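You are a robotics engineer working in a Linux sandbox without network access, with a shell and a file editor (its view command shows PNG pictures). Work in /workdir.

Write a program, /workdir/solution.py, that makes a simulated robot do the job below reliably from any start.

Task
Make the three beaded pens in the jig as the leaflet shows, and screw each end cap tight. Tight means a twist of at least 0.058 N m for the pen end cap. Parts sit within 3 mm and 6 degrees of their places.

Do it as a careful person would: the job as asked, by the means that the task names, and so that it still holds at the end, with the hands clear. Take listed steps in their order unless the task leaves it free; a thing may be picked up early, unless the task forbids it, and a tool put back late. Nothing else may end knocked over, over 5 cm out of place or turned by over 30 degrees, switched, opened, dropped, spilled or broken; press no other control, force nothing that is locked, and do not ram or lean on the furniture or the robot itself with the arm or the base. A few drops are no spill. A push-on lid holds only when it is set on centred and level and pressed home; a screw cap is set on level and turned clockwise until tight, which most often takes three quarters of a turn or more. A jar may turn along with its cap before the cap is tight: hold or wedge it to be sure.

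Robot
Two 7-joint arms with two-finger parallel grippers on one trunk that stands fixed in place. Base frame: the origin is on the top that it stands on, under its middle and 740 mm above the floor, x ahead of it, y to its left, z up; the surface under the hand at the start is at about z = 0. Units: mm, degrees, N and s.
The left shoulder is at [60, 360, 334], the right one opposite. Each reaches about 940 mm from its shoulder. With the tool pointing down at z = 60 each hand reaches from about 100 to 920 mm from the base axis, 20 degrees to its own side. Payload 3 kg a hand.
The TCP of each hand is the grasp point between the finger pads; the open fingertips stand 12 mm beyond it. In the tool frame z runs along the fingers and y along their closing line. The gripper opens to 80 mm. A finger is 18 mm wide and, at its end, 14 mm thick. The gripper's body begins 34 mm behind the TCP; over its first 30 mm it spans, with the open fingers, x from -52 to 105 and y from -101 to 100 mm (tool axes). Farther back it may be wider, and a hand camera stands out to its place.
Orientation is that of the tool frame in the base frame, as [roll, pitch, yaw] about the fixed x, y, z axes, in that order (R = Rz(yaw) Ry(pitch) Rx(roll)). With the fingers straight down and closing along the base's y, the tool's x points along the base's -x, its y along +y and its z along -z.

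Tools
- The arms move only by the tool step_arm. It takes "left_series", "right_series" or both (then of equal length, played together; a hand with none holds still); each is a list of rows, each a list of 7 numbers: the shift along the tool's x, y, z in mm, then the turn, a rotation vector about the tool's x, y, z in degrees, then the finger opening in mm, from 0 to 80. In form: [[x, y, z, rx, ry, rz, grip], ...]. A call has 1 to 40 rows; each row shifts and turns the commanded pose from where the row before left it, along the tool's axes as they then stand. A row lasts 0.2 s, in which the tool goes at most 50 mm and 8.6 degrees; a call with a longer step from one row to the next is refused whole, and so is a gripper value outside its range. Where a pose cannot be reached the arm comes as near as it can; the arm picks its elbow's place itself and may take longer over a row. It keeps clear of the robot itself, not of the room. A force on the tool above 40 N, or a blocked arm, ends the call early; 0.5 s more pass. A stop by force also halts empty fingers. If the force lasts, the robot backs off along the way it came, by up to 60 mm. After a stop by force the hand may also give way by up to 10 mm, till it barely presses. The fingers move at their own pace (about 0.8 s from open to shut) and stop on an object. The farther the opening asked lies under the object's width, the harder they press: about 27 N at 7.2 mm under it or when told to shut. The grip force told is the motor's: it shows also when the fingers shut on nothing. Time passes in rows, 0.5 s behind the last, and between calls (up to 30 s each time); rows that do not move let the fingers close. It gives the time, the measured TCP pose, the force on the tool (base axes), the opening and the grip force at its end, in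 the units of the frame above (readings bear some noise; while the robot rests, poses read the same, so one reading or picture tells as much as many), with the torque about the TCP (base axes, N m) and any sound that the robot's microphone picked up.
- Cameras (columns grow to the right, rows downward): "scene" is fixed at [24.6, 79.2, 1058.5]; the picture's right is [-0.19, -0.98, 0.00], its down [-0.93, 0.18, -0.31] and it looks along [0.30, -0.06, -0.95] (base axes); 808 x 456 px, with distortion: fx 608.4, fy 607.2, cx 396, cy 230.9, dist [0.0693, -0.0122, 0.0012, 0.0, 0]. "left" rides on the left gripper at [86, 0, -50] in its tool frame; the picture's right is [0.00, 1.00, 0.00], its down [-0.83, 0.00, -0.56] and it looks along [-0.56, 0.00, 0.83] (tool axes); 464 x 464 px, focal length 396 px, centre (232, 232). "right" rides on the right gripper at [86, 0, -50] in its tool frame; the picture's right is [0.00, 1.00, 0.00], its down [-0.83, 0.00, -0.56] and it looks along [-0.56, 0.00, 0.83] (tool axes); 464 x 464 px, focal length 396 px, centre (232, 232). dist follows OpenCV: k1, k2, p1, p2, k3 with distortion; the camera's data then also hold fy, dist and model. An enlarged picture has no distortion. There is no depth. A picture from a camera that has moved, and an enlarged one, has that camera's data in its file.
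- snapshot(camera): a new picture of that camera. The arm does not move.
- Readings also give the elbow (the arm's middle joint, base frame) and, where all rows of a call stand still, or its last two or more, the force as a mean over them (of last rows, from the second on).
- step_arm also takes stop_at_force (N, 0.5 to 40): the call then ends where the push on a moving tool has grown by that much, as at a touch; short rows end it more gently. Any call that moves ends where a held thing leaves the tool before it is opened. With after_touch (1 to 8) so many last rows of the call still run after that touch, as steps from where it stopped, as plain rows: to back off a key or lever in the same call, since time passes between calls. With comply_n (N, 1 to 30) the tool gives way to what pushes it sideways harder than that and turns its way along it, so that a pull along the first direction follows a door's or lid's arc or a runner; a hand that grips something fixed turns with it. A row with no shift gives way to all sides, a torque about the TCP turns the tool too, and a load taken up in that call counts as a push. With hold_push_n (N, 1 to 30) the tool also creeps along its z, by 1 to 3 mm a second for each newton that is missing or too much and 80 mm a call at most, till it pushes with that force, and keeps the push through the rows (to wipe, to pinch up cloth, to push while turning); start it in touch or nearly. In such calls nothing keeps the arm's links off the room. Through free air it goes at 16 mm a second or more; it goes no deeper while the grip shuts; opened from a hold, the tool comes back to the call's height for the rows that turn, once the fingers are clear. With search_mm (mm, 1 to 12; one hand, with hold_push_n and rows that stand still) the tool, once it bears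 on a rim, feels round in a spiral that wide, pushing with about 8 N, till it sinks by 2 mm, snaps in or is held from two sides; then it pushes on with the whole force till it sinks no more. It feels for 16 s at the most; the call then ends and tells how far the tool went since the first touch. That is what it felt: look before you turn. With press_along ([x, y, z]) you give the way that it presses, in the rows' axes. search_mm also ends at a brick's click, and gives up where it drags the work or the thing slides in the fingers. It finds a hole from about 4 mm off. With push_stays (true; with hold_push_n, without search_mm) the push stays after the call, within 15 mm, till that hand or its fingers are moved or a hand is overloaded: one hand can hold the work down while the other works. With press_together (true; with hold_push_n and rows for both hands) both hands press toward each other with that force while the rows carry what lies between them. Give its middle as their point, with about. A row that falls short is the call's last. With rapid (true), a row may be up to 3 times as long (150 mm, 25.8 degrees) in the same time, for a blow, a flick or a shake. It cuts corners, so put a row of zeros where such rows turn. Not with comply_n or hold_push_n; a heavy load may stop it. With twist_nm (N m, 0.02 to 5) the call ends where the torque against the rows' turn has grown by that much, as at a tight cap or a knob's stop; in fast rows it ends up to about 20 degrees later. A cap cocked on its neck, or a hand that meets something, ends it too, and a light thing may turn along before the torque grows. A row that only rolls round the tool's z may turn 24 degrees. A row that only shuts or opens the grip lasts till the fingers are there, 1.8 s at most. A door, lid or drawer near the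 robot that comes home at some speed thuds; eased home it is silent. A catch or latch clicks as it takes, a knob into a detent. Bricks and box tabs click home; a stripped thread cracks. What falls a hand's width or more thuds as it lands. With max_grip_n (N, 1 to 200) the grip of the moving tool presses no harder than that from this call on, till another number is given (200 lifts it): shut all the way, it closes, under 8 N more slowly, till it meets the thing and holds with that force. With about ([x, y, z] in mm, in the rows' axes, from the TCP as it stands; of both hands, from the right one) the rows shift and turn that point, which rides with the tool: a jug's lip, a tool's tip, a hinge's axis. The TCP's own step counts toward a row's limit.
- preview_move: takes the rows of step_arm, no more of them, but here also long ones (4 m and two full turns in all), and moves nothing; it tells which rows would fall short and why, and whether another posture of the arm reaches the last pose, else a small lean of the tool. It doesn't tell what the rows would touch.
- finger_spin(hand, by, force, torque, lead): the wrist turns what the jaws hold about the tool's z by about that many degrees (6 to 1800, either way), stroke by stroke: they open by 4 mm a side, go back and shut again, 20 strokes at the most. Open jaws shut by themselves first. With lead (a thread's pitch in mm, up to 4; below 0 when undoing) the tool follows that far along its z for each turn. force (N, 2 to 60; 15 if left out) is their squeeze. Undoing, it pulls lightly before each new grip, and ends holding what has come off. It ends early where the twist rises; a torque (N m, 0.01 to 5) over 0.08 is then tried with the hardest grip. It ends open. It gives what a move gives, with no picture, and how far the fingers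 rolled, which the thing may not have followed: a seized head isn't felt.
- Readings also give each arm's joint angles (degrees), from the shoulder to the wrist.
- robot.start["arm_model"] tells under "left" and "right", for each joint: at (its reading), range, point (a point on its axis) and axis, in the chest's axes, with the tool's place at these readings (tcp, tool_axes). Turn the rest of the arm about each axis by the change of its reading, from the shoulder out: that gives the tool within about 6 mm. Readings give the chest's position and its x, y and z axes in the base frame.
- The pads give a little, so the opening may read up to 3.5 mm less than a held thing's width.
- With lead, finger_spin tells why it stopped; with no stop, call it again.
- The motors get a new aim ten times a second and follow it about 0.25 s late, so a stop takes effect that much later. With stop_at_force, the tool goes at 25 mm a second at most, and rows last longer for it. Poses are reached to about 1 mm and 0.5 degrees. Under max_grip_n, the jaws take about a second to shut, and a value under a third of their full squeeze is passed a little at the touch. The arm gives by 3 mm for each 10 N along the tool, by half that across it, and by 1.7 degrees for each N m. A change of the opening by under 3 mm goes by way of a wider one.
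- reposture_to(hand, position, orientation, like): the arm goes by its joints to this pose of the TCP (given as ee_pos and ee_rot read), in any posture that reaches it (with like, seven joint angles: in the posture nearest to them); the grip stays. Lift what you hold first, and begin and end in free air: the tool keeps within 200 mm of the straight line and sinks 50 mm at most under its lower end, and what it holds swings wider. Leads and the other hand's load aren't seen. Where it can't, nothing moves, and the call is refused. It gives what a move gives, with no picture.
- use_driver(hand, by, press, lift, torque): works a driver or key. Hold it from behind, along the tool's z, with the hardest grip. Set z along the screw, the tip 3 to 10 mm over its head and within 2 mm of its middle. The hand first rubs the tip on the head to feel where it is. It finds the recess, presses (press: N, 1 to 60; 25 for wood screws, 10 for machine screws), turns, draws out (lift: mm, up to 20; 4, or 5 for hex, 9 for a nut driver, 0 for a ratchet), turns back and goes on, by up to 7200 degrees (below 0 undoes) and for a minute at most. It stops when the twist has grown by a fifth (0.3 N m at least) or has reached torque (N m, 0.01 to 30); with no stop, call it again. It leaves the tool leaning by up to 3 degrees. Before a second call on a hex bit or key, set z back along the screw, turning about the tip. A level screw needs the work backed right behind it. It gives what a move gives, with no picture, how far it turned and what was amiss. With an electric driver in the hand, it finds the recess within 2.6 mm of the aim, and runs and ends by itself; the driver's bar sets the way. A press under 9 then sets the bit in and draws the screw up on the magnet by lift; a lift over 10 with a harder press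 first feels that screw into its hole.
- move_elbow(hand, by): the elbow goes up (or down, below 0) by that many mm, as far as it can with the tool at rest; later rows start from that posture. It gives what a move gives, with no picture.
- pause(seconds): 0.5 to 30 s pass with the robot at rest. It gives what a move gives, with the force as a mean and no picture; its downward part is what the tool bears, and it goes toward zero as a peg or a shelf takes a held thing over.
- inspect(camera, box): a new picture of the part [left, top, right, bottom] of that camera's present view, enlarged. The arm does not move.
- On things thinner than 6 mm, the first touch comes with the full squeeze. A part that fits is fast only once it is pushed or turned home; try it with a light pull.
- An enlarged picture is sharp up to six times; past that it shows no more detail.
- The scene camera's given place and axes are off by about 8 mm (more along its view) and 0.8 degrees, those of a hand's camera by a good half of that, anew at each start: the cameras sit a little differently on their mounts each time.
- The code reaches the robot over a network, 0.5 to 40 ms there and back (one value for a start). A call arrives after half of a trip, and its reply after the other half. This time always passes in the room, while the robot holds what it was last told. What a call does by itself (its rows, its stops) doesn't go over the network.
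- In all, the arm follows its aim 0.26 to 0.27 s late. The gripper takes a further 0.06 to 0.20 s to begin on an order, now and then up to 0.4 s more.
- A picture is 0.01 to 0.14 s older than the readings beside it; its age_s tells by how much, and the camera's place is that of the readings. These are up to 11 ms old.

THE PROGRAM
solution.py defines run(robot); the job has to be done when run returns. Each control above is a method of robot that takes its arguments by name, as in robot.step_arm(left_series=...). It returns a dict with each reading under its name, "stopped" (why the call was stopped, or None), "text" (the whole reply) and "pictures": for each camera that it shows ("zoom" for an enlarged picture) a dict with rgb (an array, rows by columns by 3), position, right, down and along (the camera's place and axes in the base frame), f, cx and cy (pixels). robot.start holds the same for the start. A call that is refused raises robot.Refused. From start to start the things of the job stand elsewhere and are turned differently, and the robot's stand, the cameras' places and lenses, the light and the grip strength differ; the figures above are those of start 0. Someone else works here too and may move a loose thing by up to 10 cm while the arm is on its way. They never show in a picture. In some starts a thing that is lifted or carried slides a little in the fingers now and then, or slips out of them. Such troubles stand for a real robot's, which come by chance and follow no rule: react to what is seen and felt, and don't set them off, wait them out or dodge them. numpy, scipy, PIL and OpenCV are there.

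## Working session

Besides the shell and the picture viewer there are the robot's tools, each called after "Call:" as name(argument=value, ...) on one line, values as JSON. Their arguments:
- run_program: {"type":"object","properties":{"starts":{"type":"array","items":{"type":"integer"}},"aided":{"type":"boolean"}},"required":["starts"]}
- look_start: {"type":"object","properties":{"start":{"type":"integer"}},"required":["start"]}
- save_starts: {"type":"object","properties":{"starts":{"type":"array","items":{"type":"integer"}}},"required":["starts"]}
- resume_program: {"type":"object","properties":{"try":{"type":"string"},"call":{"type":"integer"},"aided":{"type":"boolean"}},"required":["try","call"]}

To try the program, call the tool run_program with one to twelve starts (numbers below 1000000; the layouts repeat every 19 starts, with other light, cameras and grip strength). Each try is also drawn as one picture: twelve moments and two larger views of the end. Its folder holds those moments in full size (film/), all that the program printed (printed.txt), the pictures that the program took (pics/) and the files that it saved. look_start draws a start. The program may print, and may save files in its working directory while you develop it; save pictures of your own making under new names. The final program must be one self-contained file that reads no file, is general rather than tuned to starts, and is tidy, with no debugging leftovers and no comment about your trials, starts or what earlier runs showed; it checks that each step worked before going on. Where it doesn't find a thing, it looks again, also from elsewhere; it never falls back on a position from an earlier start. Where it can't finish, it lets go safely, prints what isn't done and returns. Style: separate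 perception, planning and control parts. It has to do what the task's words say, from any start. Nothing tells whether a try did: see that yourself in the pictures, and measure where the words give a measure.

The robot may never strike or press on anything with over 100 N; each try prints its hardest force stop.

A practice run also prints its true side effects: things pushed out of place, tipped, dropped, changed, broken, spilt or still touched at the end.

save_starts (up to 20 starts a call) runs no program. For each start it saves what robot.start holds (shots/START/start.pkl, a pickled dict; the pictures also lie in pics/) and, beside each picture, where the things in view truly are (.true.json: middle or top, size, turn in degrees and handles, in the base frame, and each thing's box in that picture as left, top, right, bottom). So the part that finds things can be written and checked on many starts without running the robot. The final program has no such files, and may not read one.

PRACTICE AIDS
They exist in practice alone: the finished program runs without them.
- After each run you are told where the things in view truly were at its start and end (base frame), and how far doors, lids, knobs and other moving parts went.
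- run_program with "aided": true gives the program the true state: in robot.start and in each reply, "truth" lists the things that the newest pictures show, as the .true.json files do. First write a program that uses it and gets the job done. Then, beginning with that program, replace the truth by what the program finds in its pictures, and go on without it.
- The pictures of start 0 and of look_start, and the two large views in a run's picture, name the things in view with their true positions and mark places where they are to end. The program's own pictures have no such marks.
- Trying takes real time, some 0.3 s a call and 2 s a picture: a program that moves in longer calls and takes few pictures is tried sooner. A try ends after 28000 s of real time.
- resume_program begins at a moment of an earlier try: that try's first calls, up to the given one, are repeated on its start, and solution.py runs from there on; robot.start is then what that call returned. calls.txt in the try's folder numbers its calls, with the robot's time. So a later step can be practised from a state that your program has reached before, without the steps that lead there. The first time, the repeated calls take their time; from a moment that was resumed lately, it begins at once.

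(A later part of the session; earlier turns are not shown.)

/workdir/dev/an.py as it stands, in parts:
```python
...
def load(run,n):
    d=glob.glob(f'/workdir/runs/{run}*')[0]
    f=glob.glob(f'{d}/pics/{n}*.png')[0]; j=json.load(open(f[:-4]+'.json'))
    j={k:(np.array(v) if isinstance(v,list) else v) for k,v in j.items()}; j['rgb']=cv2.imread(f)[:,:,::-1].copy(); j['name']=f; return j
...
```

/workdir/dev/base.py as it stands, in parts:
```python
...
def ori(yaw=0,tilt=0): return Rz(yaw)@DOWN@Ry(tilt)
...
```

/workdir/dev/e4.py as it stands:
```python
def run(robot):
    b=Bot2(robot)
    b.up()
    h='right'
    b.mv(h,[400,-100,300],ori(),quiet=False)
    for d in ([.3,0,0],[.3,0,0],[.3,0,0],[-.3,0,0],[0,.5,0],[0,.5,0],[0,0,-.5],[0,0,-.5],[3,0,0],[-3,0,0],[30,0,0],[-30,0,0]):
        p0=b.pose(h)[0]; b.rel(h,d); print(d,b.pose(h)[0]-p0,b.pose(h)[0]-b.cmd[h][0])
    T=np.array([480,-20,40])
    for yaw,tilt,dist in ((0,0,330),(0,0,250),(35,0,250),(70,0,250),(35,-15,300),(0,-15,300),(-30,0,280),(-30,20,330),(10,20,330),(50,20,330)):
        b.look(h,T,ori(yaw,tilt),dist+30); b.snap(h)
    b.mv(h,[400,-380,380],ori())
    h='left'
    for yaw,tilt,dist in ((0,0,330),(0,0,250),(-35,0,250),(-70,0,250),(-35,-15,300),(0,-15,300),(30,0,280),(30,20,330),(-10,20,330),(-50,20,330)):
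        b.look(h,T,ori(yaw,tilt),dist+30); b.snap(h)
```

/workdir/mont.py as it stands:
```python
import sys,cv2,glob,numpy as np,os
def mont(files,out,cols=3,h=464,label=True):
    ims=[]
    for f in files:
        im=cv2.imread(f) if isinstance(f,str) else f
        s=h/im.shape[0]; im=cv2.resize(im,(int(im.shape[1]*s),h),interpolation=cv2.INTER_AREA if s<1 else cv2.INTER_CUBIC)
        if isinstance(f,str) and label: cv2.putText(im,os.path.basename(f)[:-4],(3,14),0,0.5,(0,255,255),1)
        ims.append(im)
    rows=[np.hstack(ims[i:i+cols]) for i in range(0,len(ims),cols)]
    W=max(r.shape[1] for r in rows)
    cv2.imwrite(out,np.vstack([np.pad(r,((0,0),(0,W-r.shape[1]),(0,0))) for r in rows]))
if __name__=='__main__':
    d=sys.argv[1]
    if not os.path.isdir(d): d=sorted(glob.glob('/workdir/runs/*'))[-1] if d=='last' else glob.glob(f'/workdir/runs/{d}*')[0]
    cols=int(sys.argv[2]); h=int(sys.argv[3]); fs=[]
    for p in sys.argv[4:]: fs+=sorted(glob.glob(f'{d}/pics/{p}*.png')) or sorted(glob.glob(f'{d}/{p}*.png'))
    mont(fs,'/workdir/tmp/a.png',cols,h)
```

View /workdir/tmp/b.png

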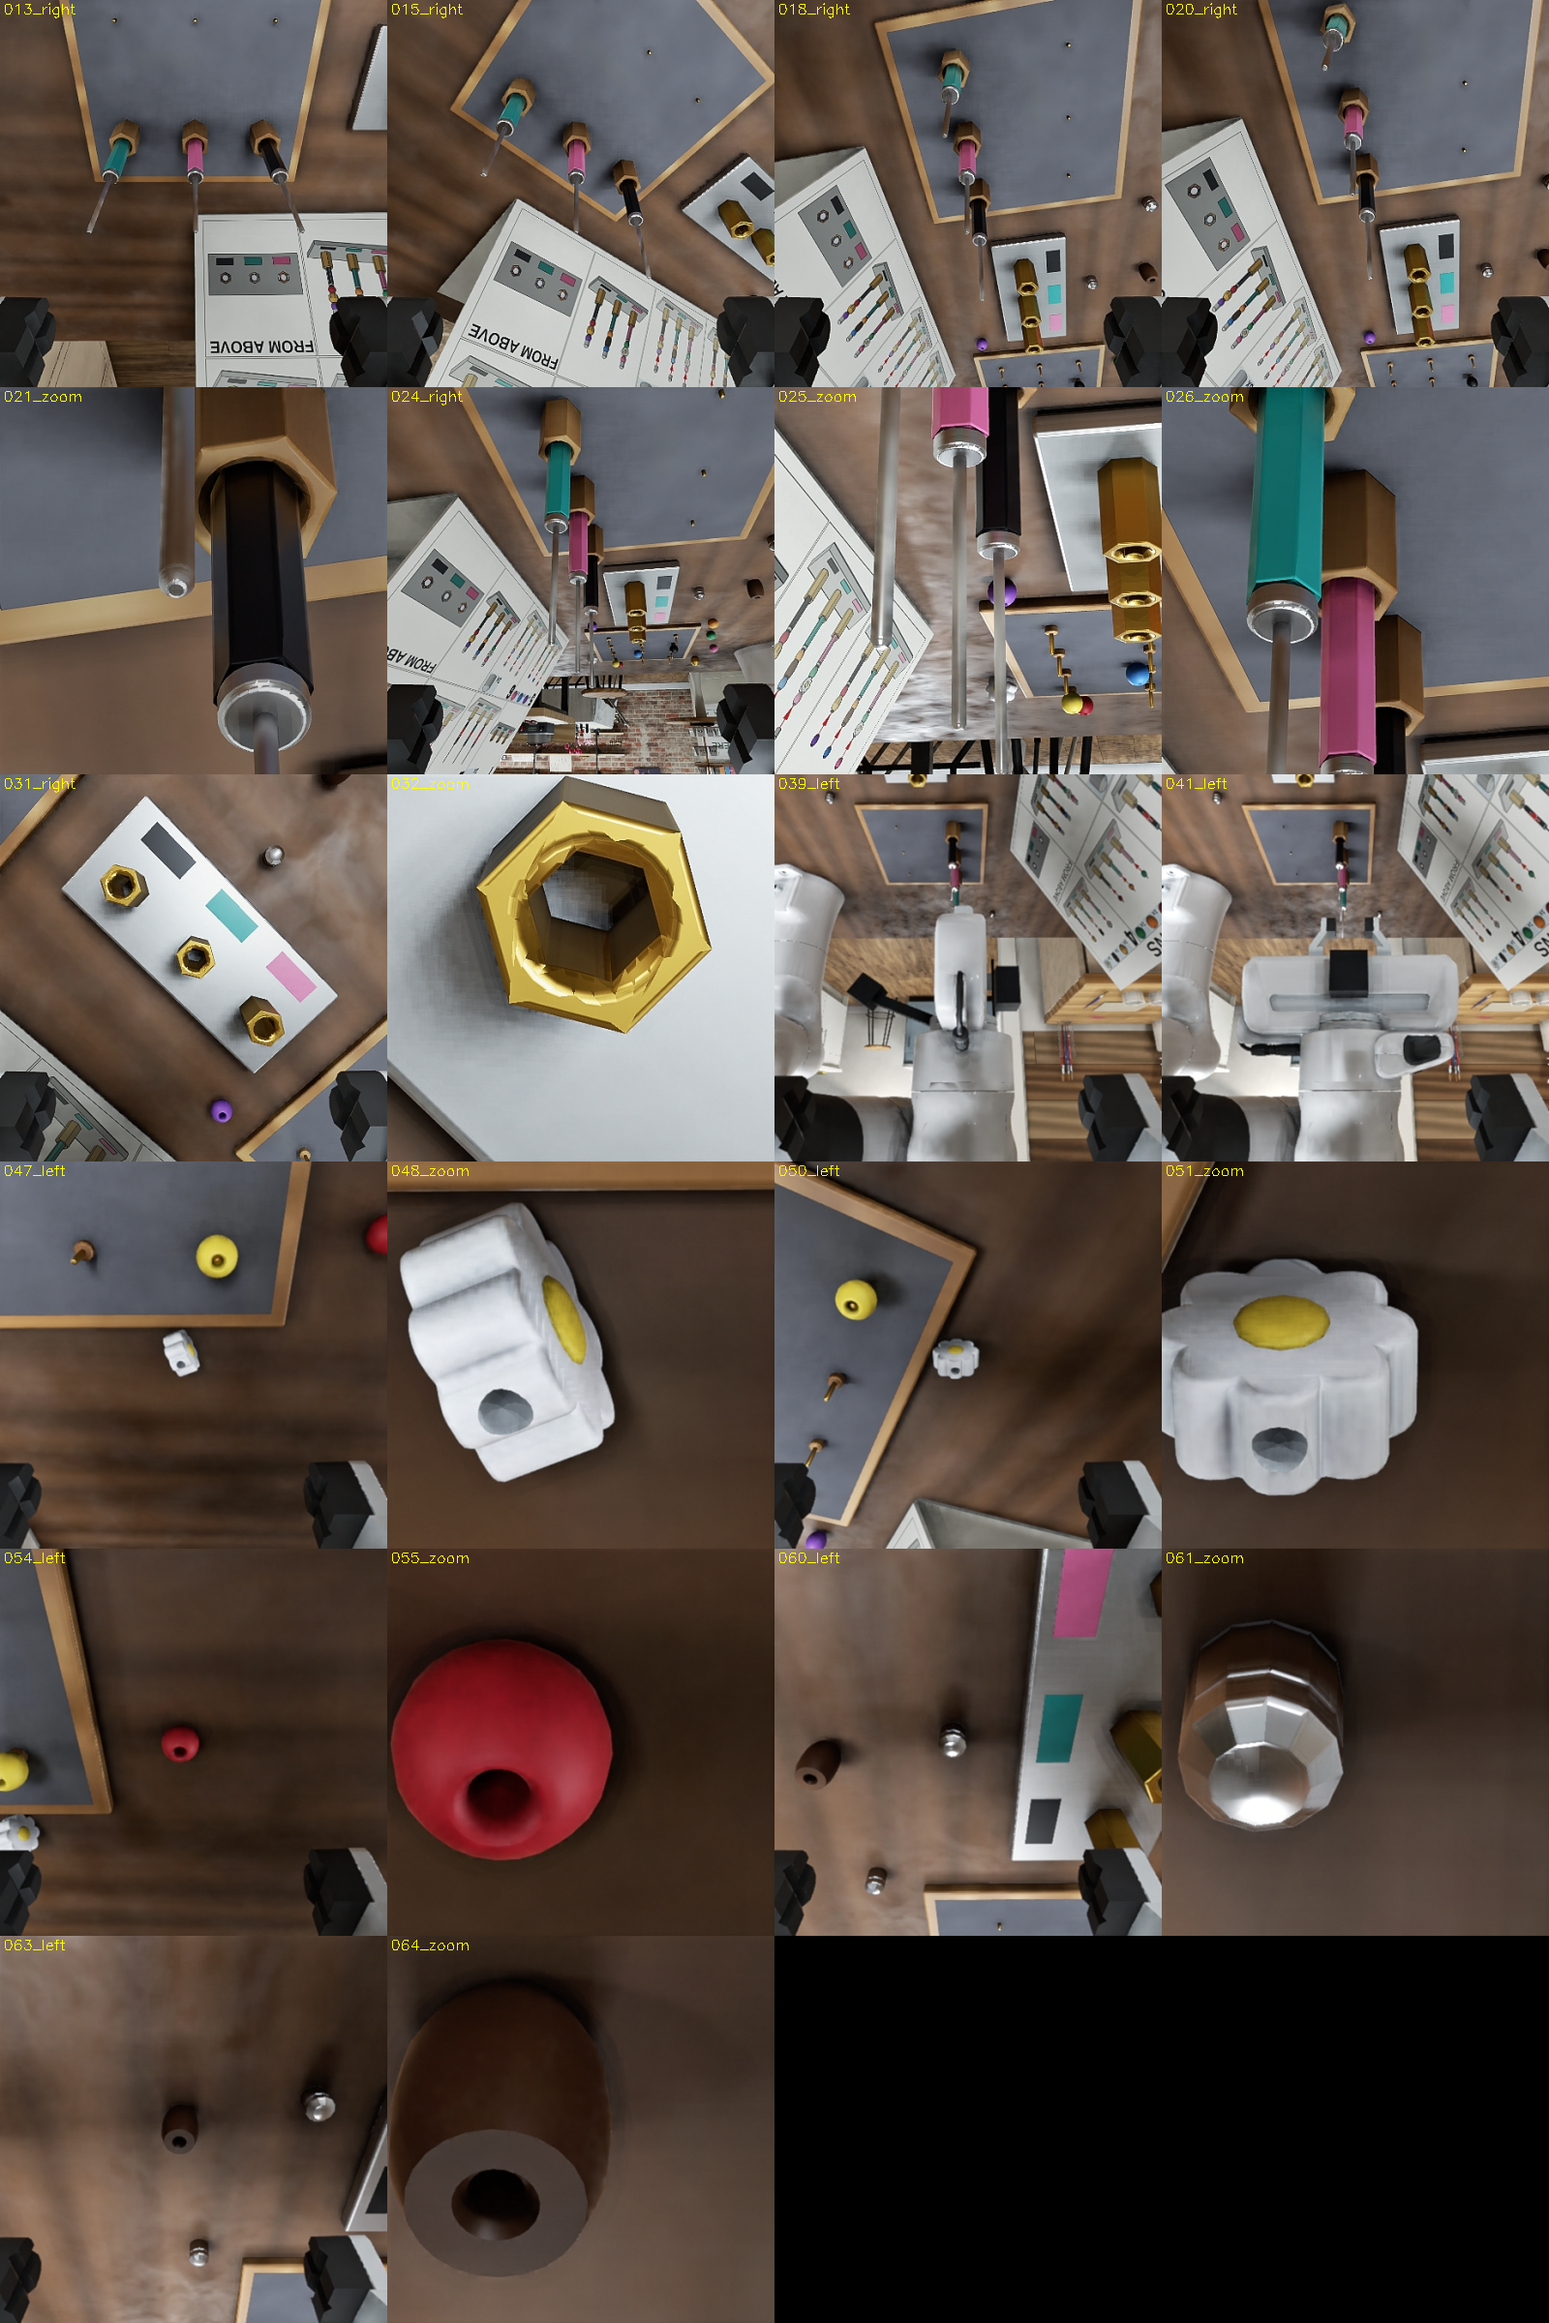

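```bash
cd /workdir; python3 - <<'E'
import json,glob
for i in range(19):
    T={}
    for f in glob.glob(f'shots/{i}/pics/*.true.json'):
        for t in json.load(open(f))['things']:
            T[(t['name'],tuple(t['centre']))]=t
    s=[]
    for (n,c),t in sorted(T.items()):
        n=n.replace('round ','').replace(' bead','').replace('pen ','').replace(' barrel','B').replace('beading ','').replace('end ','').replace('gold ','')
        if n in('blackB','tealB'): continue
        s.append('%s(%d,%d%s%s)'%(n,c[0],c[1],',z%d'%t['foot_top_z'][0] if t['foot_top_z'][0] and n!='pinkB' else '', (',T%d'%t['tilt'] if t['tilt'] else '')+(',y%d'%t['yaw'] if n in('jig',) else '')))
    print(i,' '.join(s))
E
python3 - <<'E'
import pickle
s=pickle.load(open('/workdir/shots/0/start.pkl','rb'))
print(s.keys()); print(s['arm_model']['right'])
E
```

```text
0 daisy(447,333) lantern(213,395) pening jig(335,10) cap(205,-112) cap(260,2) cap(460,-444) pinkB(380,-225) blue(344,284,z8) green(211,199) orange(220,130) pink(189,296) purple(416,111) red(390,422) woodenB(195,-9)
1 daisy(342,268,z8) lantern(391,382,z8) pening jig(322,52) cap(242,-81,z8) cap(302,-326) cap(371,-272,z8) pinkB(380,-175) blue(258,431,z8) green(233,278,z8) orange(219,175) pink(419,71) purple(307,176) red(354,454,z8) woodenB(414,4)
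2 daisy(198,188,T180) lantern(180,242) pening jig(239,-44) cap(304,-253,z8) cap(396,-81) cap(534,-363) pinkB(380,-275) blue(424,-6) green(292,343) orange(196,289,T180) pink(339,-41) purple(373,251,z8) red(239,377) woodenB(209,134)
3 daisy(334,246,z8) lantern(145,142) pening jig(327,-45) cap(103,-226) cap(229,-156) cap(271,-428) pinkB(330,-275) blue(301,174,z8) green(425,302) orange(255,20) pink(408,247) purple(133,-5) red(376,152,z8) woodenB(212,-122)
4 daisy(204,165) lantern(339,345,z8) pening jig(279,71) cap(181,-43) cap(276,-114,z8) pinkB(380,-175) blue(304,497) green(392,273,z8) orange(483,337,z-5,T45) pink(361,482) purple(216,273,z-4,T99) red(261,382,z4,T81) yellow(393,415,z13) woodenB(203,71)
5 daisy(238,286,z8) lantern(312,185,z8) pening jig(335,10) cap(255,10) cap(353,-365) cap(491,-317) pinkB(380,-225) blue(413,91) green(248,-27) orange(206,38) pink(182,-54) purple(195,116) red(266,194,z8) woodenB(214,209)
6 daisy(224,118,z8) lantern(306,369) pening jig(335,-40) cap(202,-314) cap(332,-238,z8) cap(456,-402) pinkB(380,-275) blue(403,11) green(477,289) orange(401,226,z8) pink(407,-74) purple(237,-8) red(223,310,z8) woodenB(303,238,z8)
7 daisy(310,343) lantern(325,97,z8) pening jig(285,-90) cap(128,-168) cap(193,-294,z8) cap(502,-370) pinkB(330,-325) blue(204,316) green(151,196) orange(372,-31) pink(200,-150) purple(426,180) red(164,91) woodenB(148,-26)
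8 daisy(247,69,T180) lantern(329,395) pening jig(281,-36) cap(191,-281) cap(324,-351,z8) cap(362,-120) pinkB(380,-275) blue(398,382,z-4,T81) green(296,101,z8) orange(220,170) pink(378,-61) purple(191,-31) red(199,46) woodenB(219,329)
9 daisy(318,168,z8,T90) lantern(329,368,z-4,T90) pening jig(224,-1) cap(184,-233) cap(325,-305,z8) cap(337,-117) pinkB(380,-275) blue(482,237,z-5,T135) green(474,299) orange(259,148,z8) pink(401,86) purple(425,153,z8) red(358,-12) woodenB(218,135)
10 beaded leaflet(507,-165) daisy(260,135,z8) barrel board(285,-375) pening jig(239,-139) cap(240,-375,z8) cap(371,-54) cap(379,-496,z-2,T161) pinkB(330,-375) green(381,-13,z-5,T44) pink(308,166,z8) purple(375,-187) red(364,151,z8) yellow(345,199,z13) woodenB(312,199,z8)
11 daisy(219,300,T90) lantern(181,202) pening jig(335,-40) cap(243,-35) cap(311,-302,z8) cap(507,-470) pinkB(380,-275) blue(218,151) green(237,82) orange(193,240) pink(279,368) purple(361,103,z8) red(203,24) woodenB(421,146,z8)
12 daisy(451,319) lantern(390,109) pening jig(241,42) cap(145,-183) cap(247,-217,z8) cap(364,-42) pinkB(380,-225) blue(306,376,z8) green(332,134) orange(367,245,z8) pink(249,204,z8) purple(261,402) red(383,67) woodenB(261,287,z8)
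13 daisy(253,-17) lantern(382,305) pening jig(335,-90) cap(126,-254) cap(176,-164) cap(323,-397,z8) pinkB(380,-325) blue(401,100,z8) green(315,326) orange(201,307) pink(453,233,z-4,T81) purple(330,195,z14) red(205,87) woodenB(376,196,z8)
14 bead peg board(335,215) beaded leaflet(573,-53) daisy(296,354,z-4,T62) lantern(382,356) pening jig(307,-77) cap(308,-412) cap(318,-316,z8) pinkB(380,-275) green(491,202) orange(311,263,z8) pink(210,35) red(337,30,z-4,T99) yellow(395,299,z13) woodenB(251,30)
15 daisy(346,225,z8) lantern(415,105) pening jig(335,60) cap(157,-256) cap(176,-50) cap(211,-237) pinkB(380,-175) blue(207,469) green(282,320,z8) orange(244,343,z8) pink(334,182) purple(252,90) red(377,471) woodenB(446,427)
16 beaded leaflet(557,-143) daisy(206,210) lantern(458,175) pening jig(335,-140) cap(201,-298,z-1,T90) cap(278,-467,z8) pinkB(380,-375) blue(241,174,z8) green(184,-110) orange(199,50) pink(383,19,z8) purple(362,196,z8) red(224,-170) woodenB(220,6)
17 daisy(260,303) lantern(300,220,z8) pening jig(335,-90) cap(192,-374) cap(293,-545) cap(330,-244,z8) pinkB(380,-325) blue(252,-68) green(192,-35) orange(462,200,z-5,T118) pink(413,5,z-4,T81) purple(225,143) red(231,-11) woodenB(368,320)
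18 daisy(425,113) lantern(187,44) pening jig(335,60) cap(150,-124) cap(173,-224) cap(314,-79,z8) pinkB(380,-175) blue(411,298,z8) green(260,394,z13) orange(406,449,z-5,T62) pink(258,31) purple(359,276,z8) red(452,393) woodenB(330,239,z8)
dict_keys(['stopped', 'text', 'time', 'left_ee_pos', 'left_ee_rot', 'left_force', 'left_moment', 'left_grip_width', 'left_gripper_force', 'left_joint angles', 'left_elbow', 'right_ee_pos', 'right_ee_rot', 'right_force', 'right_moment', 'right_grip_width', 'right_gripper_force', 'right_joint angles', 'right_elbow', 'chest position', 'chest axes', 'pictures', 'arm_model'])
{'at': [4.42, -6.0, 4.02, 123.93, 0.48, 62.06, 8.2], 'range': [[-164.0, 164.0], [-99.0, 99.0], [-164.0, 164.0], [6.0, 174.0], [-164.0, 164.0], [-33.0, 179.0], [-209.0, 119.0]], 'point': [[60.0, -360.0, 0.0], [60.0, -360.0, 0.0], [27.0, -362.5, 314.3], [108.2, -350.5, 322.9], [482.1, -295.9, 215.9], [482.1, -295.9, 215.9], [569.2, -283.3, 108.9]], 'axis': [[0.0, 0.0, 1.0], [-0.0771, 0.997, 0.0], [-0.1043, -0.0081, 0.9945], [-0.1465, 0.9892, -0.0073], [0.8744, 0.126, -0.4686], [-0.1426, 0.9898, 0.0], [0.0, 0.0, -1.0]], 'slides': [False, False, False, False, False, False, False], 'tcp': [569.2, -283.4, 8.9], 'tool_axes': [[-1.0, 0.0, 0.0], [0.0, 1.0, 0.0], [0.0, 0.0, -1.0]]}
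```

```bash
cd /workdir; python3 - <<'E'
import pickle,numpy as np
from scipy.spatial.transform import Rotation as Rot
np.set_printoptions(precision=2,suppress=True,linewidth=200)
for i in range(19):
    s=pickle.load(open(f'shots/{i}/start.pkl','rb'))
    o=[]
    for h in('left','right'):
        p=np.array(s[h+'_ee_pos']);R=Rot.from_euler('xyz',s[h+'_ee_rot'],degrees=True).as_matrix();q=s['pictures'][h]
        o+=[p.round(),np.round(s[h+'_ee_rot']),(R.T@(np.array(q['position'])-p)).round(),R.T@np.array(q['along']),round(q['f']),q['rgb'].shape[0],'dist' in q]
    print(i,*o,s['arm_model']['right']['point'][0],s['chest position'])
print({k:v for k,v in q.items() if k!='rgb'})
E
python3 mont.py 006 2 900 039 041
```

```text
0 [500. 191. 350.] [-180.    0. -180.] [ 86.  -0. -51.] [-0.56  0.    0.83] 396 464 False [ 569. -283.  343.] [-180.    0.  180.] [ 86.  -0. -50.] [-0.56  0.    0.83] 396 464 False [60.0, -360.0, 0.0] [-0.2, 0.0, 334.0]
1 [484. 264. 338.] [180.   0. 180.] [ 86.   0. -51.] [-0.56  0.    0.83] 396 464 False [ 660. -168.  308.] [-180.    0.  180.] [ 86.  -0. -50.] [-0.56  0.    0.83] 396 464 False [60.0, -360.0, 0.0] [0.1, 0.1, 334.1]
2 [614. 322. 292.] [-180.    0.  180.] [ 86.   1. -51.] [-0.56 -0.    0.83] 396 464 False [ 494. -212.  281.] [180.   0. 180.] [ 86.  -0. -50.] [-0.56 -0.    0.83] 396 464 False [60.0, -360.0, 0.0] [-0.2, 0.1, 333.9]
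3 [672. 115. 248.] [-180.    0.  180.] [ 85.   0. -51.] [-0.56  0.    0.83] 396 464 False [ 484. -330.  347.] [180.   0. 180.] [ 86.  -0. -50.] [-0.56  0.    0.83] 396 464 False [60.0, -360.0, 0.0] [0.0, -0.0, 334.0]
4 [476. 381. 317.] [-180.    0.  180.] [ 86.   1. -51.] [-0.56  0.    0.83] 396 464 False [ 600. -146.  328.] [180.   0. 180.] [ 86.  -0. -50.] [-0.56 -0.    0.83] 396 464 False [60.0, -360.0, 0.0] [-0.1, -0.1, 334.0]
5 [597. 264. 309.] [-180.    0. -180.] [ 86.  -1. -51.] [-0.56 -0.    0.83] 396 464 False [ 549. -226.  278.] [-180.    0.  180.] [ 86.  -0. -50.] [-0.56 -0.    0.83] 396 464 False [60.0, -360.0, 0.0] [0.1, 0.1, 334.0]
6 [622. 210. 298.] [-180.    0.  180.] [ 86.   1. -51.] [-0.56  0.    0.83] 396 464 False [ 573. -322.  281.] [ 180.    0. -180.] [ 86.  -0. -50.] [-0.56  0.    0.83] 396 464 False [60.0, -360.0, 0.0] [-0.3, -0.1, 333.8]
7 [666. 174. 327.] [180.   0. 180.] [ 86.   1. -51.] [-0.56  0.    0.83] 396 464 False [ 455. -278.  258.] [-180.    0. -180.] [ 86.   0. -50.] [-0.56  0.    0.83] 396 464 False [60.0, -360.0, 0.0] [-0.0, -0.2, 333.9]
8 [544. 132. 250.] [-180.    0. -180.] [ 87.  -1. -51.] [-0.56 -0.    0.83] 396 464 False [ 561. -380.  315.] [180.   0. 180.] [ 86.  -0. -50.] [-0.56 -0.    0.83] 396 464 False [60.0, -360.0, 0.0] [0.0, 0.1, 334.0]
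9 [514. 202. 290.] [-180.    0.  180.] [ 86.  -1. -51.] [-0.56  0.    0.83] 396 464 False [ 540. -176.  314.] [180.   0. 180.] [ 86.  -0. -50.] [-0.56  0.    0.83] 396 464 False [60.0, -360.0, 0.0] [-0.1, -0.1, 334.0]
10 [536. -19. 290.] [-180.    0. -180.] [ 86.  -1. -51.] [-0.56  0.    0.83] 396 464 False [ 461. -489.  300.] [-180.    0.  180.] [ 86.  -0. -50.] [-0.56  0.    0.83] 396 464 False [60.0, -360.0, 0.0] [0.1, 0.0, 334.0]
11 [626. 275. 307.] [180.   0. 180.] [ 86.  -0. -51.] [-0.56 -0.    0.83] 396 464 False [ 473. -200.  249.] [-180.    0.  180.] [ 86.   0. -50.] [-0.56 -0.    0.83] 396 464 False [60.0, -360.0, 0.0] [0.2, 0.1, 334.1]
12 [511. 452. 277.] [-180.    0. -180.] [ 86.   1. -51.] [-0.56 -0.    0.83] 396 464 False [612. -64. 313.] [-180.    0. -180.] [ 86.  -0. -50.] [-0.56 -0.    0.83] 396 464 False [60.0, -360.0, 0.0] [0.1, 0.1, 333.9]
13 [551. 100. 244.] [180.   0. 180.] [ 85.   0. -51.] [-0.56  0.    0.83] 396 464 False [ 559. -352.  316.] [180.   0. 180.] [ 86.  -0. -50.] [-0.56  0.    0.83] 396 464 False [60.0, -360.0, 0.0] [-0.0, -0.1, 334.1]
14 [526. 294. 298.] [-180.    0.  180.] [ 86.  -1. -50.] [-0.56 -0.    0.83] 396 464 False [ 510. -183.  328.] [ 180.    0. -180.] [ 86.   0. -50.] [-0.56 -0.    0.83] 396 464 False [60.0, -360.0, 0.0] [-0.1, -0.0, 333.9]
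15 [518. 301. 301.] [-180.    0. -180.] [ 86.   0. -51.] [-0.56  0.    0.83] 396 464 False [ 548. -101.  344.] [ 180.    0. -180.] [ 86.   0. -50.] [-0.56  0.    0.83] 396 464 False [60.0, -360.0, 0.0] [0.1, -0.1, 334.1]
16 [670.  49. 256.] [ 180.    0. -180.] [ 86.   0. -50.] [-0.56  0.    0.83] 396 464 False [ 535. -410.  260.] [180.   0. 180.] [ 86.   0. -50.] [-0.56  0.    0.83] 396 464 False [60.0, -360.0, 0.0] [0.1, 0.1, 334.0]
17 [612.  95. 337.] [-180.    0. -180.] [ 86.  -1. -50.] [-0.56  0.    0.83] 396 464 False [ 421. -307.  282.] [ 180.    0. -180.] [ 85.   0. -48.] [-0.56 -0.    0.83] 396 464 False [60.0, -360.0, 0.0] [-0.0, 0.2, 333.9]
18 [431. 356. 327.] [180.   0. 180.] [ 86.  -1. -50.] [-0.56 -0.    0.83] 396 464 False [525. -90. 332.] [-180.    0.  180.] [ 86.  -0. -50.] [-0.56 -0.    0.83] 396 464 False [60.0, -360.0, 0.0] [0.1, -0.2, 334.0]
{'position': array([438.9, -90.6, 381.6]), 'right': array([ 0.,  1., -0.]), 'down': array([0.83, 0.  , 0.56]), 'along': array([ 0.56, -0.  , -0.83]), 'f': 395.6, 'cx': 232.0, 'cy': 232.0, 'age_s': 0.024}
```

View /workdir/tmp/a.png

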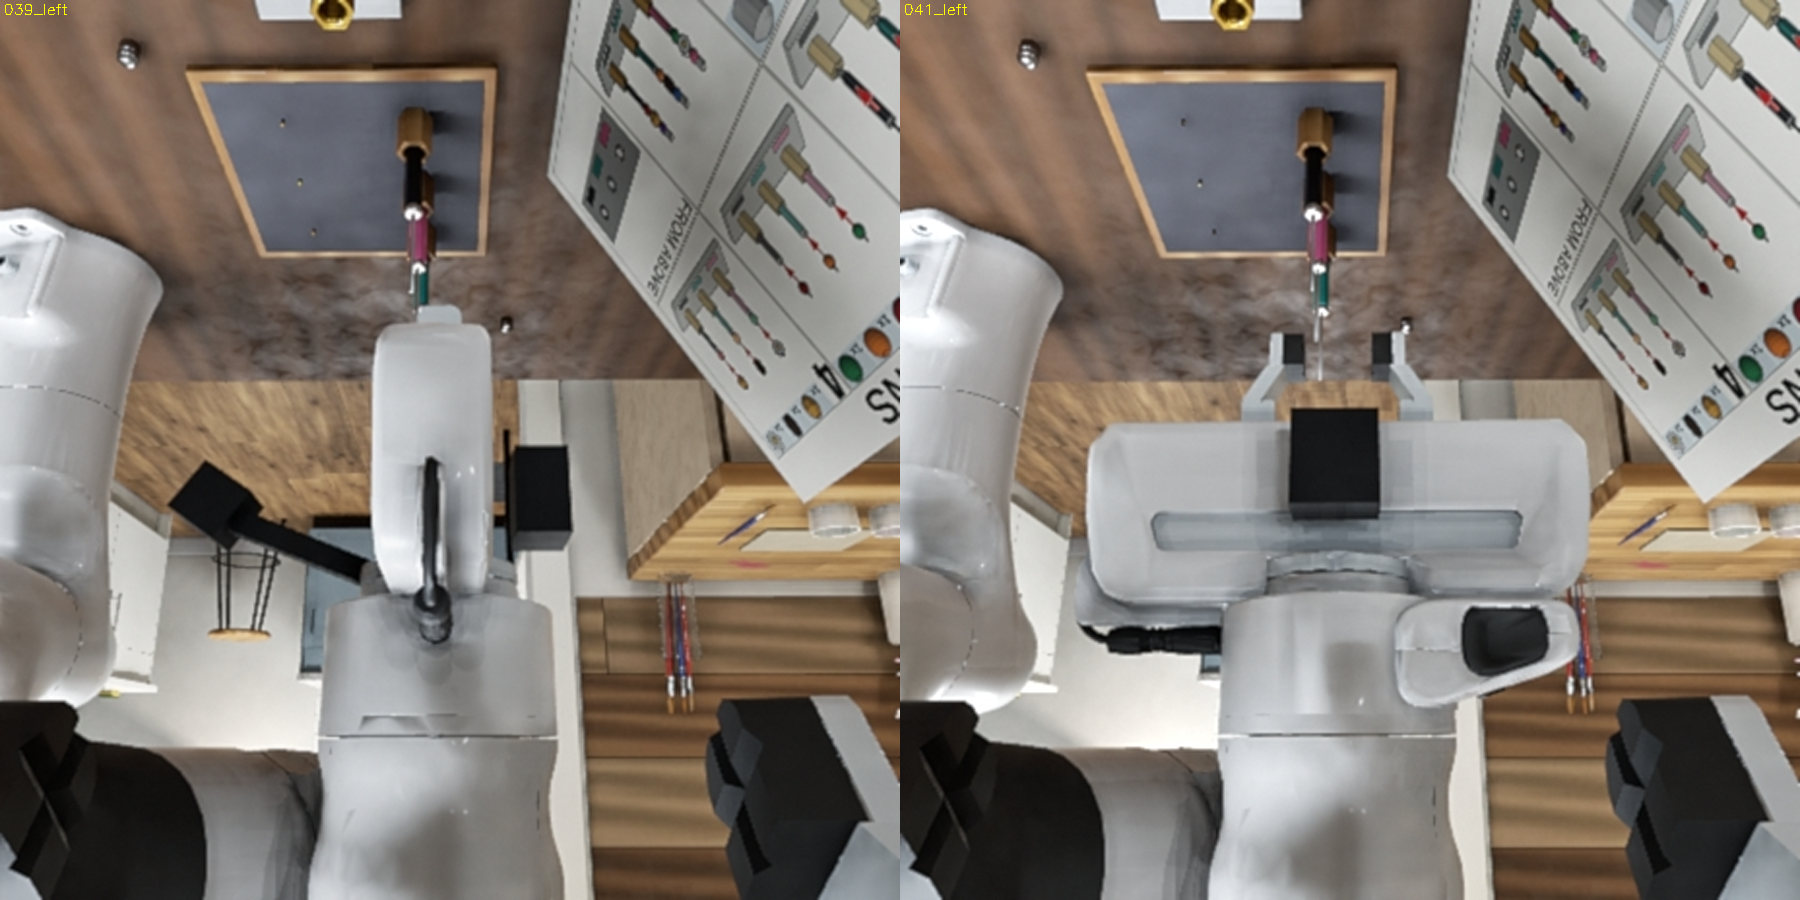

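```bash
cd /workdir; grep -n "" runs/006_start0/calls.txt | sed -n 34,44p | cut -c1-220; grep -n "mv right\|go right" runs/006_start0/printed.txt | cut -c1-200 | tail -8; grep -n "snap\|mv(\|look(" dev/e4.py | sed -n 1,40p | cut -c1-200
```

```text
34:34 40.4 s step_arm
35:35 40.4 s snapshot
36:36 43.8 s step_arm
37:37 47.1 s step_arm
38:38 49.3 s step_arm
39:39 49.3 s snapshot
40:40 49.3 s inspect
41:41 52.1 s step_arm
42:42 52.1 s snapshot
43:43 52.1 s inspect
44:44 54.9 s step_arm
3:mv right [ 430. -225.  260.] err [-1.2  0.  -1.6] [-0.2  0.1  0. ] F [-0.2, 1.0, 0.6] w 80.2 0.0 stop None t 7.7 {}
8:mv right [ 336.67 -225.    240.19] err [ 1.23 -2.   -0.49] [0. 0. 0.] F [-0.1, 0.6, 0.6] w 80.2 0.1 stop None t 13.3 {}
9:mv right [ 346.81 -252.85  240.19] err [-1.31  1.05  1.31] [ 0.23  0.19 -0.3 ] F [0.2, -1.0, -0.3] w 80.2 0.1 stop None t 15.3 {}
10:mv right [ 362.  -322.1  280.2] err [ 1.6 -0.5  2.1] [0. 0. 0.] F [-0.4, -0.6, -0.8] w 80.2 0.0 stop None t 23.7 {}
11:mv right [ 380. -120.  300.] err [ 2.1 -0.4 -0.7] [ 0.14  0.14 -0.1 ] F [0.1, 0.0, 0.6] w 80.2 0.0 stop None t 25.8 {}
12:mv right [364.52  27.52 163.75] err [-1.92 -0.12 -0.45] [ 0.01 -0.27 -0.22] F [-0.7, 0.4, -0.3] w 80.2 0.0 stop None t 28.0 {}
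13:mv right [340. -60. 250.] err [2.2 0.7 1.9] [0.2 0.3 0.1] F [-0.4, -0.2, 0.7] w 80.2 0.1 stop None t 30.4 {}
16:mv right [ 400. -380.  380.] err [-2.4  0.8 -0.8] [ 0.3 -0.2  0.1] F [0.1, -0.1, 0.3] w 29.6 0.0 stop None t 43.8 {}
5:    b.mv(h,[400,-100,300],ori(),quiet=False)
10:        b.look(h,T,ori(yaw,tilt),dist+30); b.snap(h)
11:    b.mv(h,[400,-380,380],ori())
14:        b.look(h,T,ori(yaw,tilt),dist+30); b.snap(h)
```

```bash
mkdir -p /workdir/src && cd /workdir/src && cat > a_head.py <<'E'
"""Makes three beaded pens in their jig and screws their end caps tight.

Units are mm, degrees, N and s; places are given in the robot's base frame.
The file has four parts: perception, planning, control and the job itself.
"""
from dataclasses import dataclass, field, replace

import cv2
import numpy as np
from scipy import ndimage, optimize
from scipy.spatial.transform import Rotation

UP = np.array([0.0, 0.0, 1.0])
CAMERA_AT = np.array([86.0, 0.0, -50.0])            # hand camera, tool frame
CAMERA_ALONG = np.array([-0.5623, 0.0, 0.8269])
CAMERA_DOWN_TILT = 34.0                             # tool tilt that makes it look straight down


def unit(v):
    v = np.asarray(v, float)
    return v / np.maximum(np.linalg.norm(v, axis=-1, keepdims=True), 1e-12)


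def wrap(angle, period=360.0):
    return (angle + period / 2) % period - period / 2


def heading(yaw):
    return np.array([np.cos(np.radians(yaw)), np.sin(np.radians(yaw)), 0.0])


def bearing(v):
    return float(np.degrees(np.arctan2(v[1], v[0])))


def turn(rotvec):
    return Rotation.from_rotvec(rotvec, degrees=True).as_matrix()


def rotvec_of(matrix):
    return Rotation.from_matrix(matrix).as_rotvec(degrees=True)


def angle_between(a, b):
    return float(np.degrees(np.arccos(np.clip(unit(a) @ unit(b), -1.0, 1.0))))


def tool_axes(yaw, tilt):
    """Tool frame with a level closing line. At tilt 0 the fingers point down and the
    camera looks toward the yaw; a positive tilt raises the camera."""
    ahead, across = heading(yaw), heading(yaw + 90)
    c, s = np.cos(np.radians(tilt)), np.sin(np.radians(tilt))
    return np.column_stack([s * UP - c * ahead, across, -c * UP - s * ahead])


@dataclass(frozen=True)
class Pose:
    """A tool pose. The yaw is not wrapped, so that it also tells the way round."""
    p: np.ndarray
    yaw: float
    tilt: float = 0.0

    @property
    def R(self):
        return tool_axes(self.yaw, self.tilt)

    def shifted(self, shift):
        return replace(self, p=self.p + shift)

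    def raised(self, dz):
        return self.shifted(dz * UP)

    def at_height(self, z):
        return self.raised(z - self.p[2])

    def toward(self, other, share):
        return Pose(self.p + share * (other.p - self.p), self.yaw + share * (other.yaw - self.yaw),
                    self.tilt + share * (other.tilt - self.tilt))

    @staticmethod
    def looking_at(target, yaw, tilt, distance):
        eye = tool_axes(yaw, tilt) @ (CAMERA_AT + distance * CAMERA_ALONG)
        return Pose(np.asarray(target, float) - eye, yaw, tilt)
E
cat > d_arm.py <<'E'


class Arm:
    """One arm: keeps its commanded pose and turns paths into rows."""
    ROW_MM, ROW_DEG, CALL_ROWS = 42.0, 8.0, 40

    def __init__(self, robot, name, readings):
        self.robot, self.name, self.readings = robot, name, readings
        self.side = 1.0 if name == "left" else -1.0
        self.shoulder = np.add(robot.start["arm_model"][name]["point"][0], robot.start["chest position"])
        self.opening = min(80.0, self.read("grip_width"))
        self.resync()

    def read(self, what):
        return self.readings[f"{self.name}_{what}"]

    @property
    def p(self):
        return np.array(self.read("ee_pos"))

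    @property
    def R(self):
        return Rotation.from_euler("xyz", self.read("ee_rot"), degrees=True).as_matrix()

    @property
    def pose(self):
        R = self.R
        about = bearing(self.p - self.shoulder) - self.read("joint angles")[6]
        yaw = about + wrap(bearing(R[:, 1]) - 90 - about)
        return Pose(self.p, yaw, float(np.degrees(np.arctan2(R[2, 0], -R[2, 2]))))

    def resync(self):
        self.aim, self.aim_R = self.pose, self.R

    def call(self, control, **arguments):
        reply = getattr(self.robot, control)(**arguments)
        self.readings.update({k: v for k, v in reply.items() if k.startswith(("left_", "right_"))})
        return reply

    def rows(self, poses, opening):
        p, R, rows = self.aim.p, self.aim_R, []
        for pose in poses:
            rows.append([*map(float, R.T @ (pose.p - p)), *map(float, rotvec_of(R.T @ pose.R)), float(opening)])
            p, R = pose.p, pose.R
        return rows

    def steps_along(self, path, row_mm):
        """Poses one row apart along the path, easing in at its start and out at its end."""
        path = [self.aim, *path]
        lengths = [max(np.linalg.norm(b.p - a.p) / row_mm, np.hypot(b.yaw - a.yaw, b.tilt - a.tilt) / self.ROW_DEG, 1e-6)
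                   for a, b in zip(path, path[1:])]
        marks, done, speed, poses = np.cumsum([0.0] + lengths), 0.0, 0.25, []
        while done < marks[-1] - 1e-9:
            i = int(np.searchsorted(marks, done + 1e-9)) - 1
            left = marks[-1] - done
            speed = min(1.0, 2 * speed, left if left * row_mm < 3 else 0.6 * left)
            done = min(done + speed, marks[i + 1])
            poses.append(path[i].toward(path[i + 1], (done - marks[i]) / lengths[i]))
        return poses

    def play(self, poses, opening=None, **options):
        """Goes through the poses, a row each. Returns whether the last was reached."""
        self.opening = self.opening if opening is None else opening
        for first in range(0, len(poses), self.CALL_ROWS):
            part = poses[first:first + self.CALL_ROWS]
            reply = self.call("step_arm", **{f"{self.name}_series": self.rows(part, self.opening)}, **options)
            if reply["stopped"] or any("out of reach" in key for key in reply):
                self.resync()
                return False
            self.aim, self.aim_R = part[-1], part[-1].R
        return True

    def move(self, *path, opening=None, row_mm=ROW_MM, **options):
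        return self.play(self.steps_along(path, row_mm), opening, **options)
E
cat > ../dev/s1.py <<'E'
import pickle,time
def run(robot):
    rd=dict(robot.start); arms={h:Arm(robot,h,rd) for h in('left','right')}; log=[]; T={}
    def park(a): return Pose(np.array([250,600*a.side,450.]),50*a.side,0)
    for a in arms.values():
        a.move(a.aim.at_height(400)); 
    for a in arms.values(): a.move(park(a))
    def keep(r,cam,tag):
        q=r['pictures']['zoom' if 'zoom' in r['pictures'] else cam]
        log.append((cam,tag,{k:v for k,v in q.items() if k!='rgb'},r.get('truth'))); return q
    a=arms['left']; keep(a.call('snapshot',camera='scene'),'scene','scene')
    views=[((260,500,0),55,34,400),((450,420,0),-10,34,400),((230,250,0),-20,34,400),((430,170,0),30,34,400),
           ((480,60,40),-70,0,400),((250,30,0),-70,34,400),((480,0,40),0,-15,380),((480,40,40),45,5,400)]
    for h,a in arms.items():
        for k,(t,yaw,tilt,d) in enumerate(views):
            P=Pose.looking_at(np.array(t)*[1,a.side,1],yaw*a.side,tilt,d)
            ok=a.move(P)
            if not ok or np.linalg.norm(a.p-P.p)>1.5: print(h,k,ok,(a.p-P.p).round(1),a.read('joint angles'))
            r=a.call('snapshot',camera=h); q=keep(r,h,('view',k))
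            for i,b in enumerate([(0,0,232,232),(232,0,464,232),(0,232,232,464),(232,232,464,464)]):
                if tilt==34: keep(a.call('inspect',camera=h,box=list(b)),h,('tile',k,i))
            for t in r['truth']:
                if any(w in t['name'] for w in('board','leaflet','jig','pen barrel')): continue
                v=np.array(t['centre'])-q['position']; z=v@q['along']; u=232+q['f']*(v@q['right'])/z; w=232+q['f']*(v@q['down'])/z
                if 20<u<444 and 20<w<444 and not (w>335 and abs(u-232)>130) and (tilt==34 or z<430):
                    u,w=int(np.clip(u,39,425)),int(np.clip(w,39,425))
                    keep(a.call('inspect',camera=h,box=[u-39,w-39,u+39,w+39]),h,('part',k,t['name'],t['centre']))
        a.move(park(a))
    a,b=arms['left'],arms['right']
    b.move(Pose(np.array([380,-200,400.]),0,0),opening=20)
    a.move(Pose.looking_at([380,-200,450],-90,-56,450))
    keep(a.call('inspect',camera='left',box=[132,132,332,332]),'left',('hand',b.p,b.R))
    b.move(Pose(np.array([380,-200,400.]),-90,0),opening=20)
    keep(a.call('inspect',camera='left',box=[112,112,352,352]),'left',('hand',b.p,b.R))
    pickle.dump(log,open('log.pkl','wb')); print(len(log),rd['left_joint angles']); print(' '*2500)
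E
cd /workdir; cat src/a_head.py src/d_arm.py dev/s1.py > solution.py; python3 -c "
import solution as s,numpy as np
from dev.kin import *
print(s.tool_axes(30,20)); 
exec(open('dev/base.py').read()); print(ori(30,20))"
```

```text
[[-0.81379768 -0.5        -0.29619813]
 [-0.46984631  0.8660254  -0.17101007]
 [ 0.34202014  0.         -0.93969262]]
[[-0.81 -0.5  -0.3 ]
 [-0.47  0.87 -0.17]
 [ 0.34  0.   -0.94]]
```

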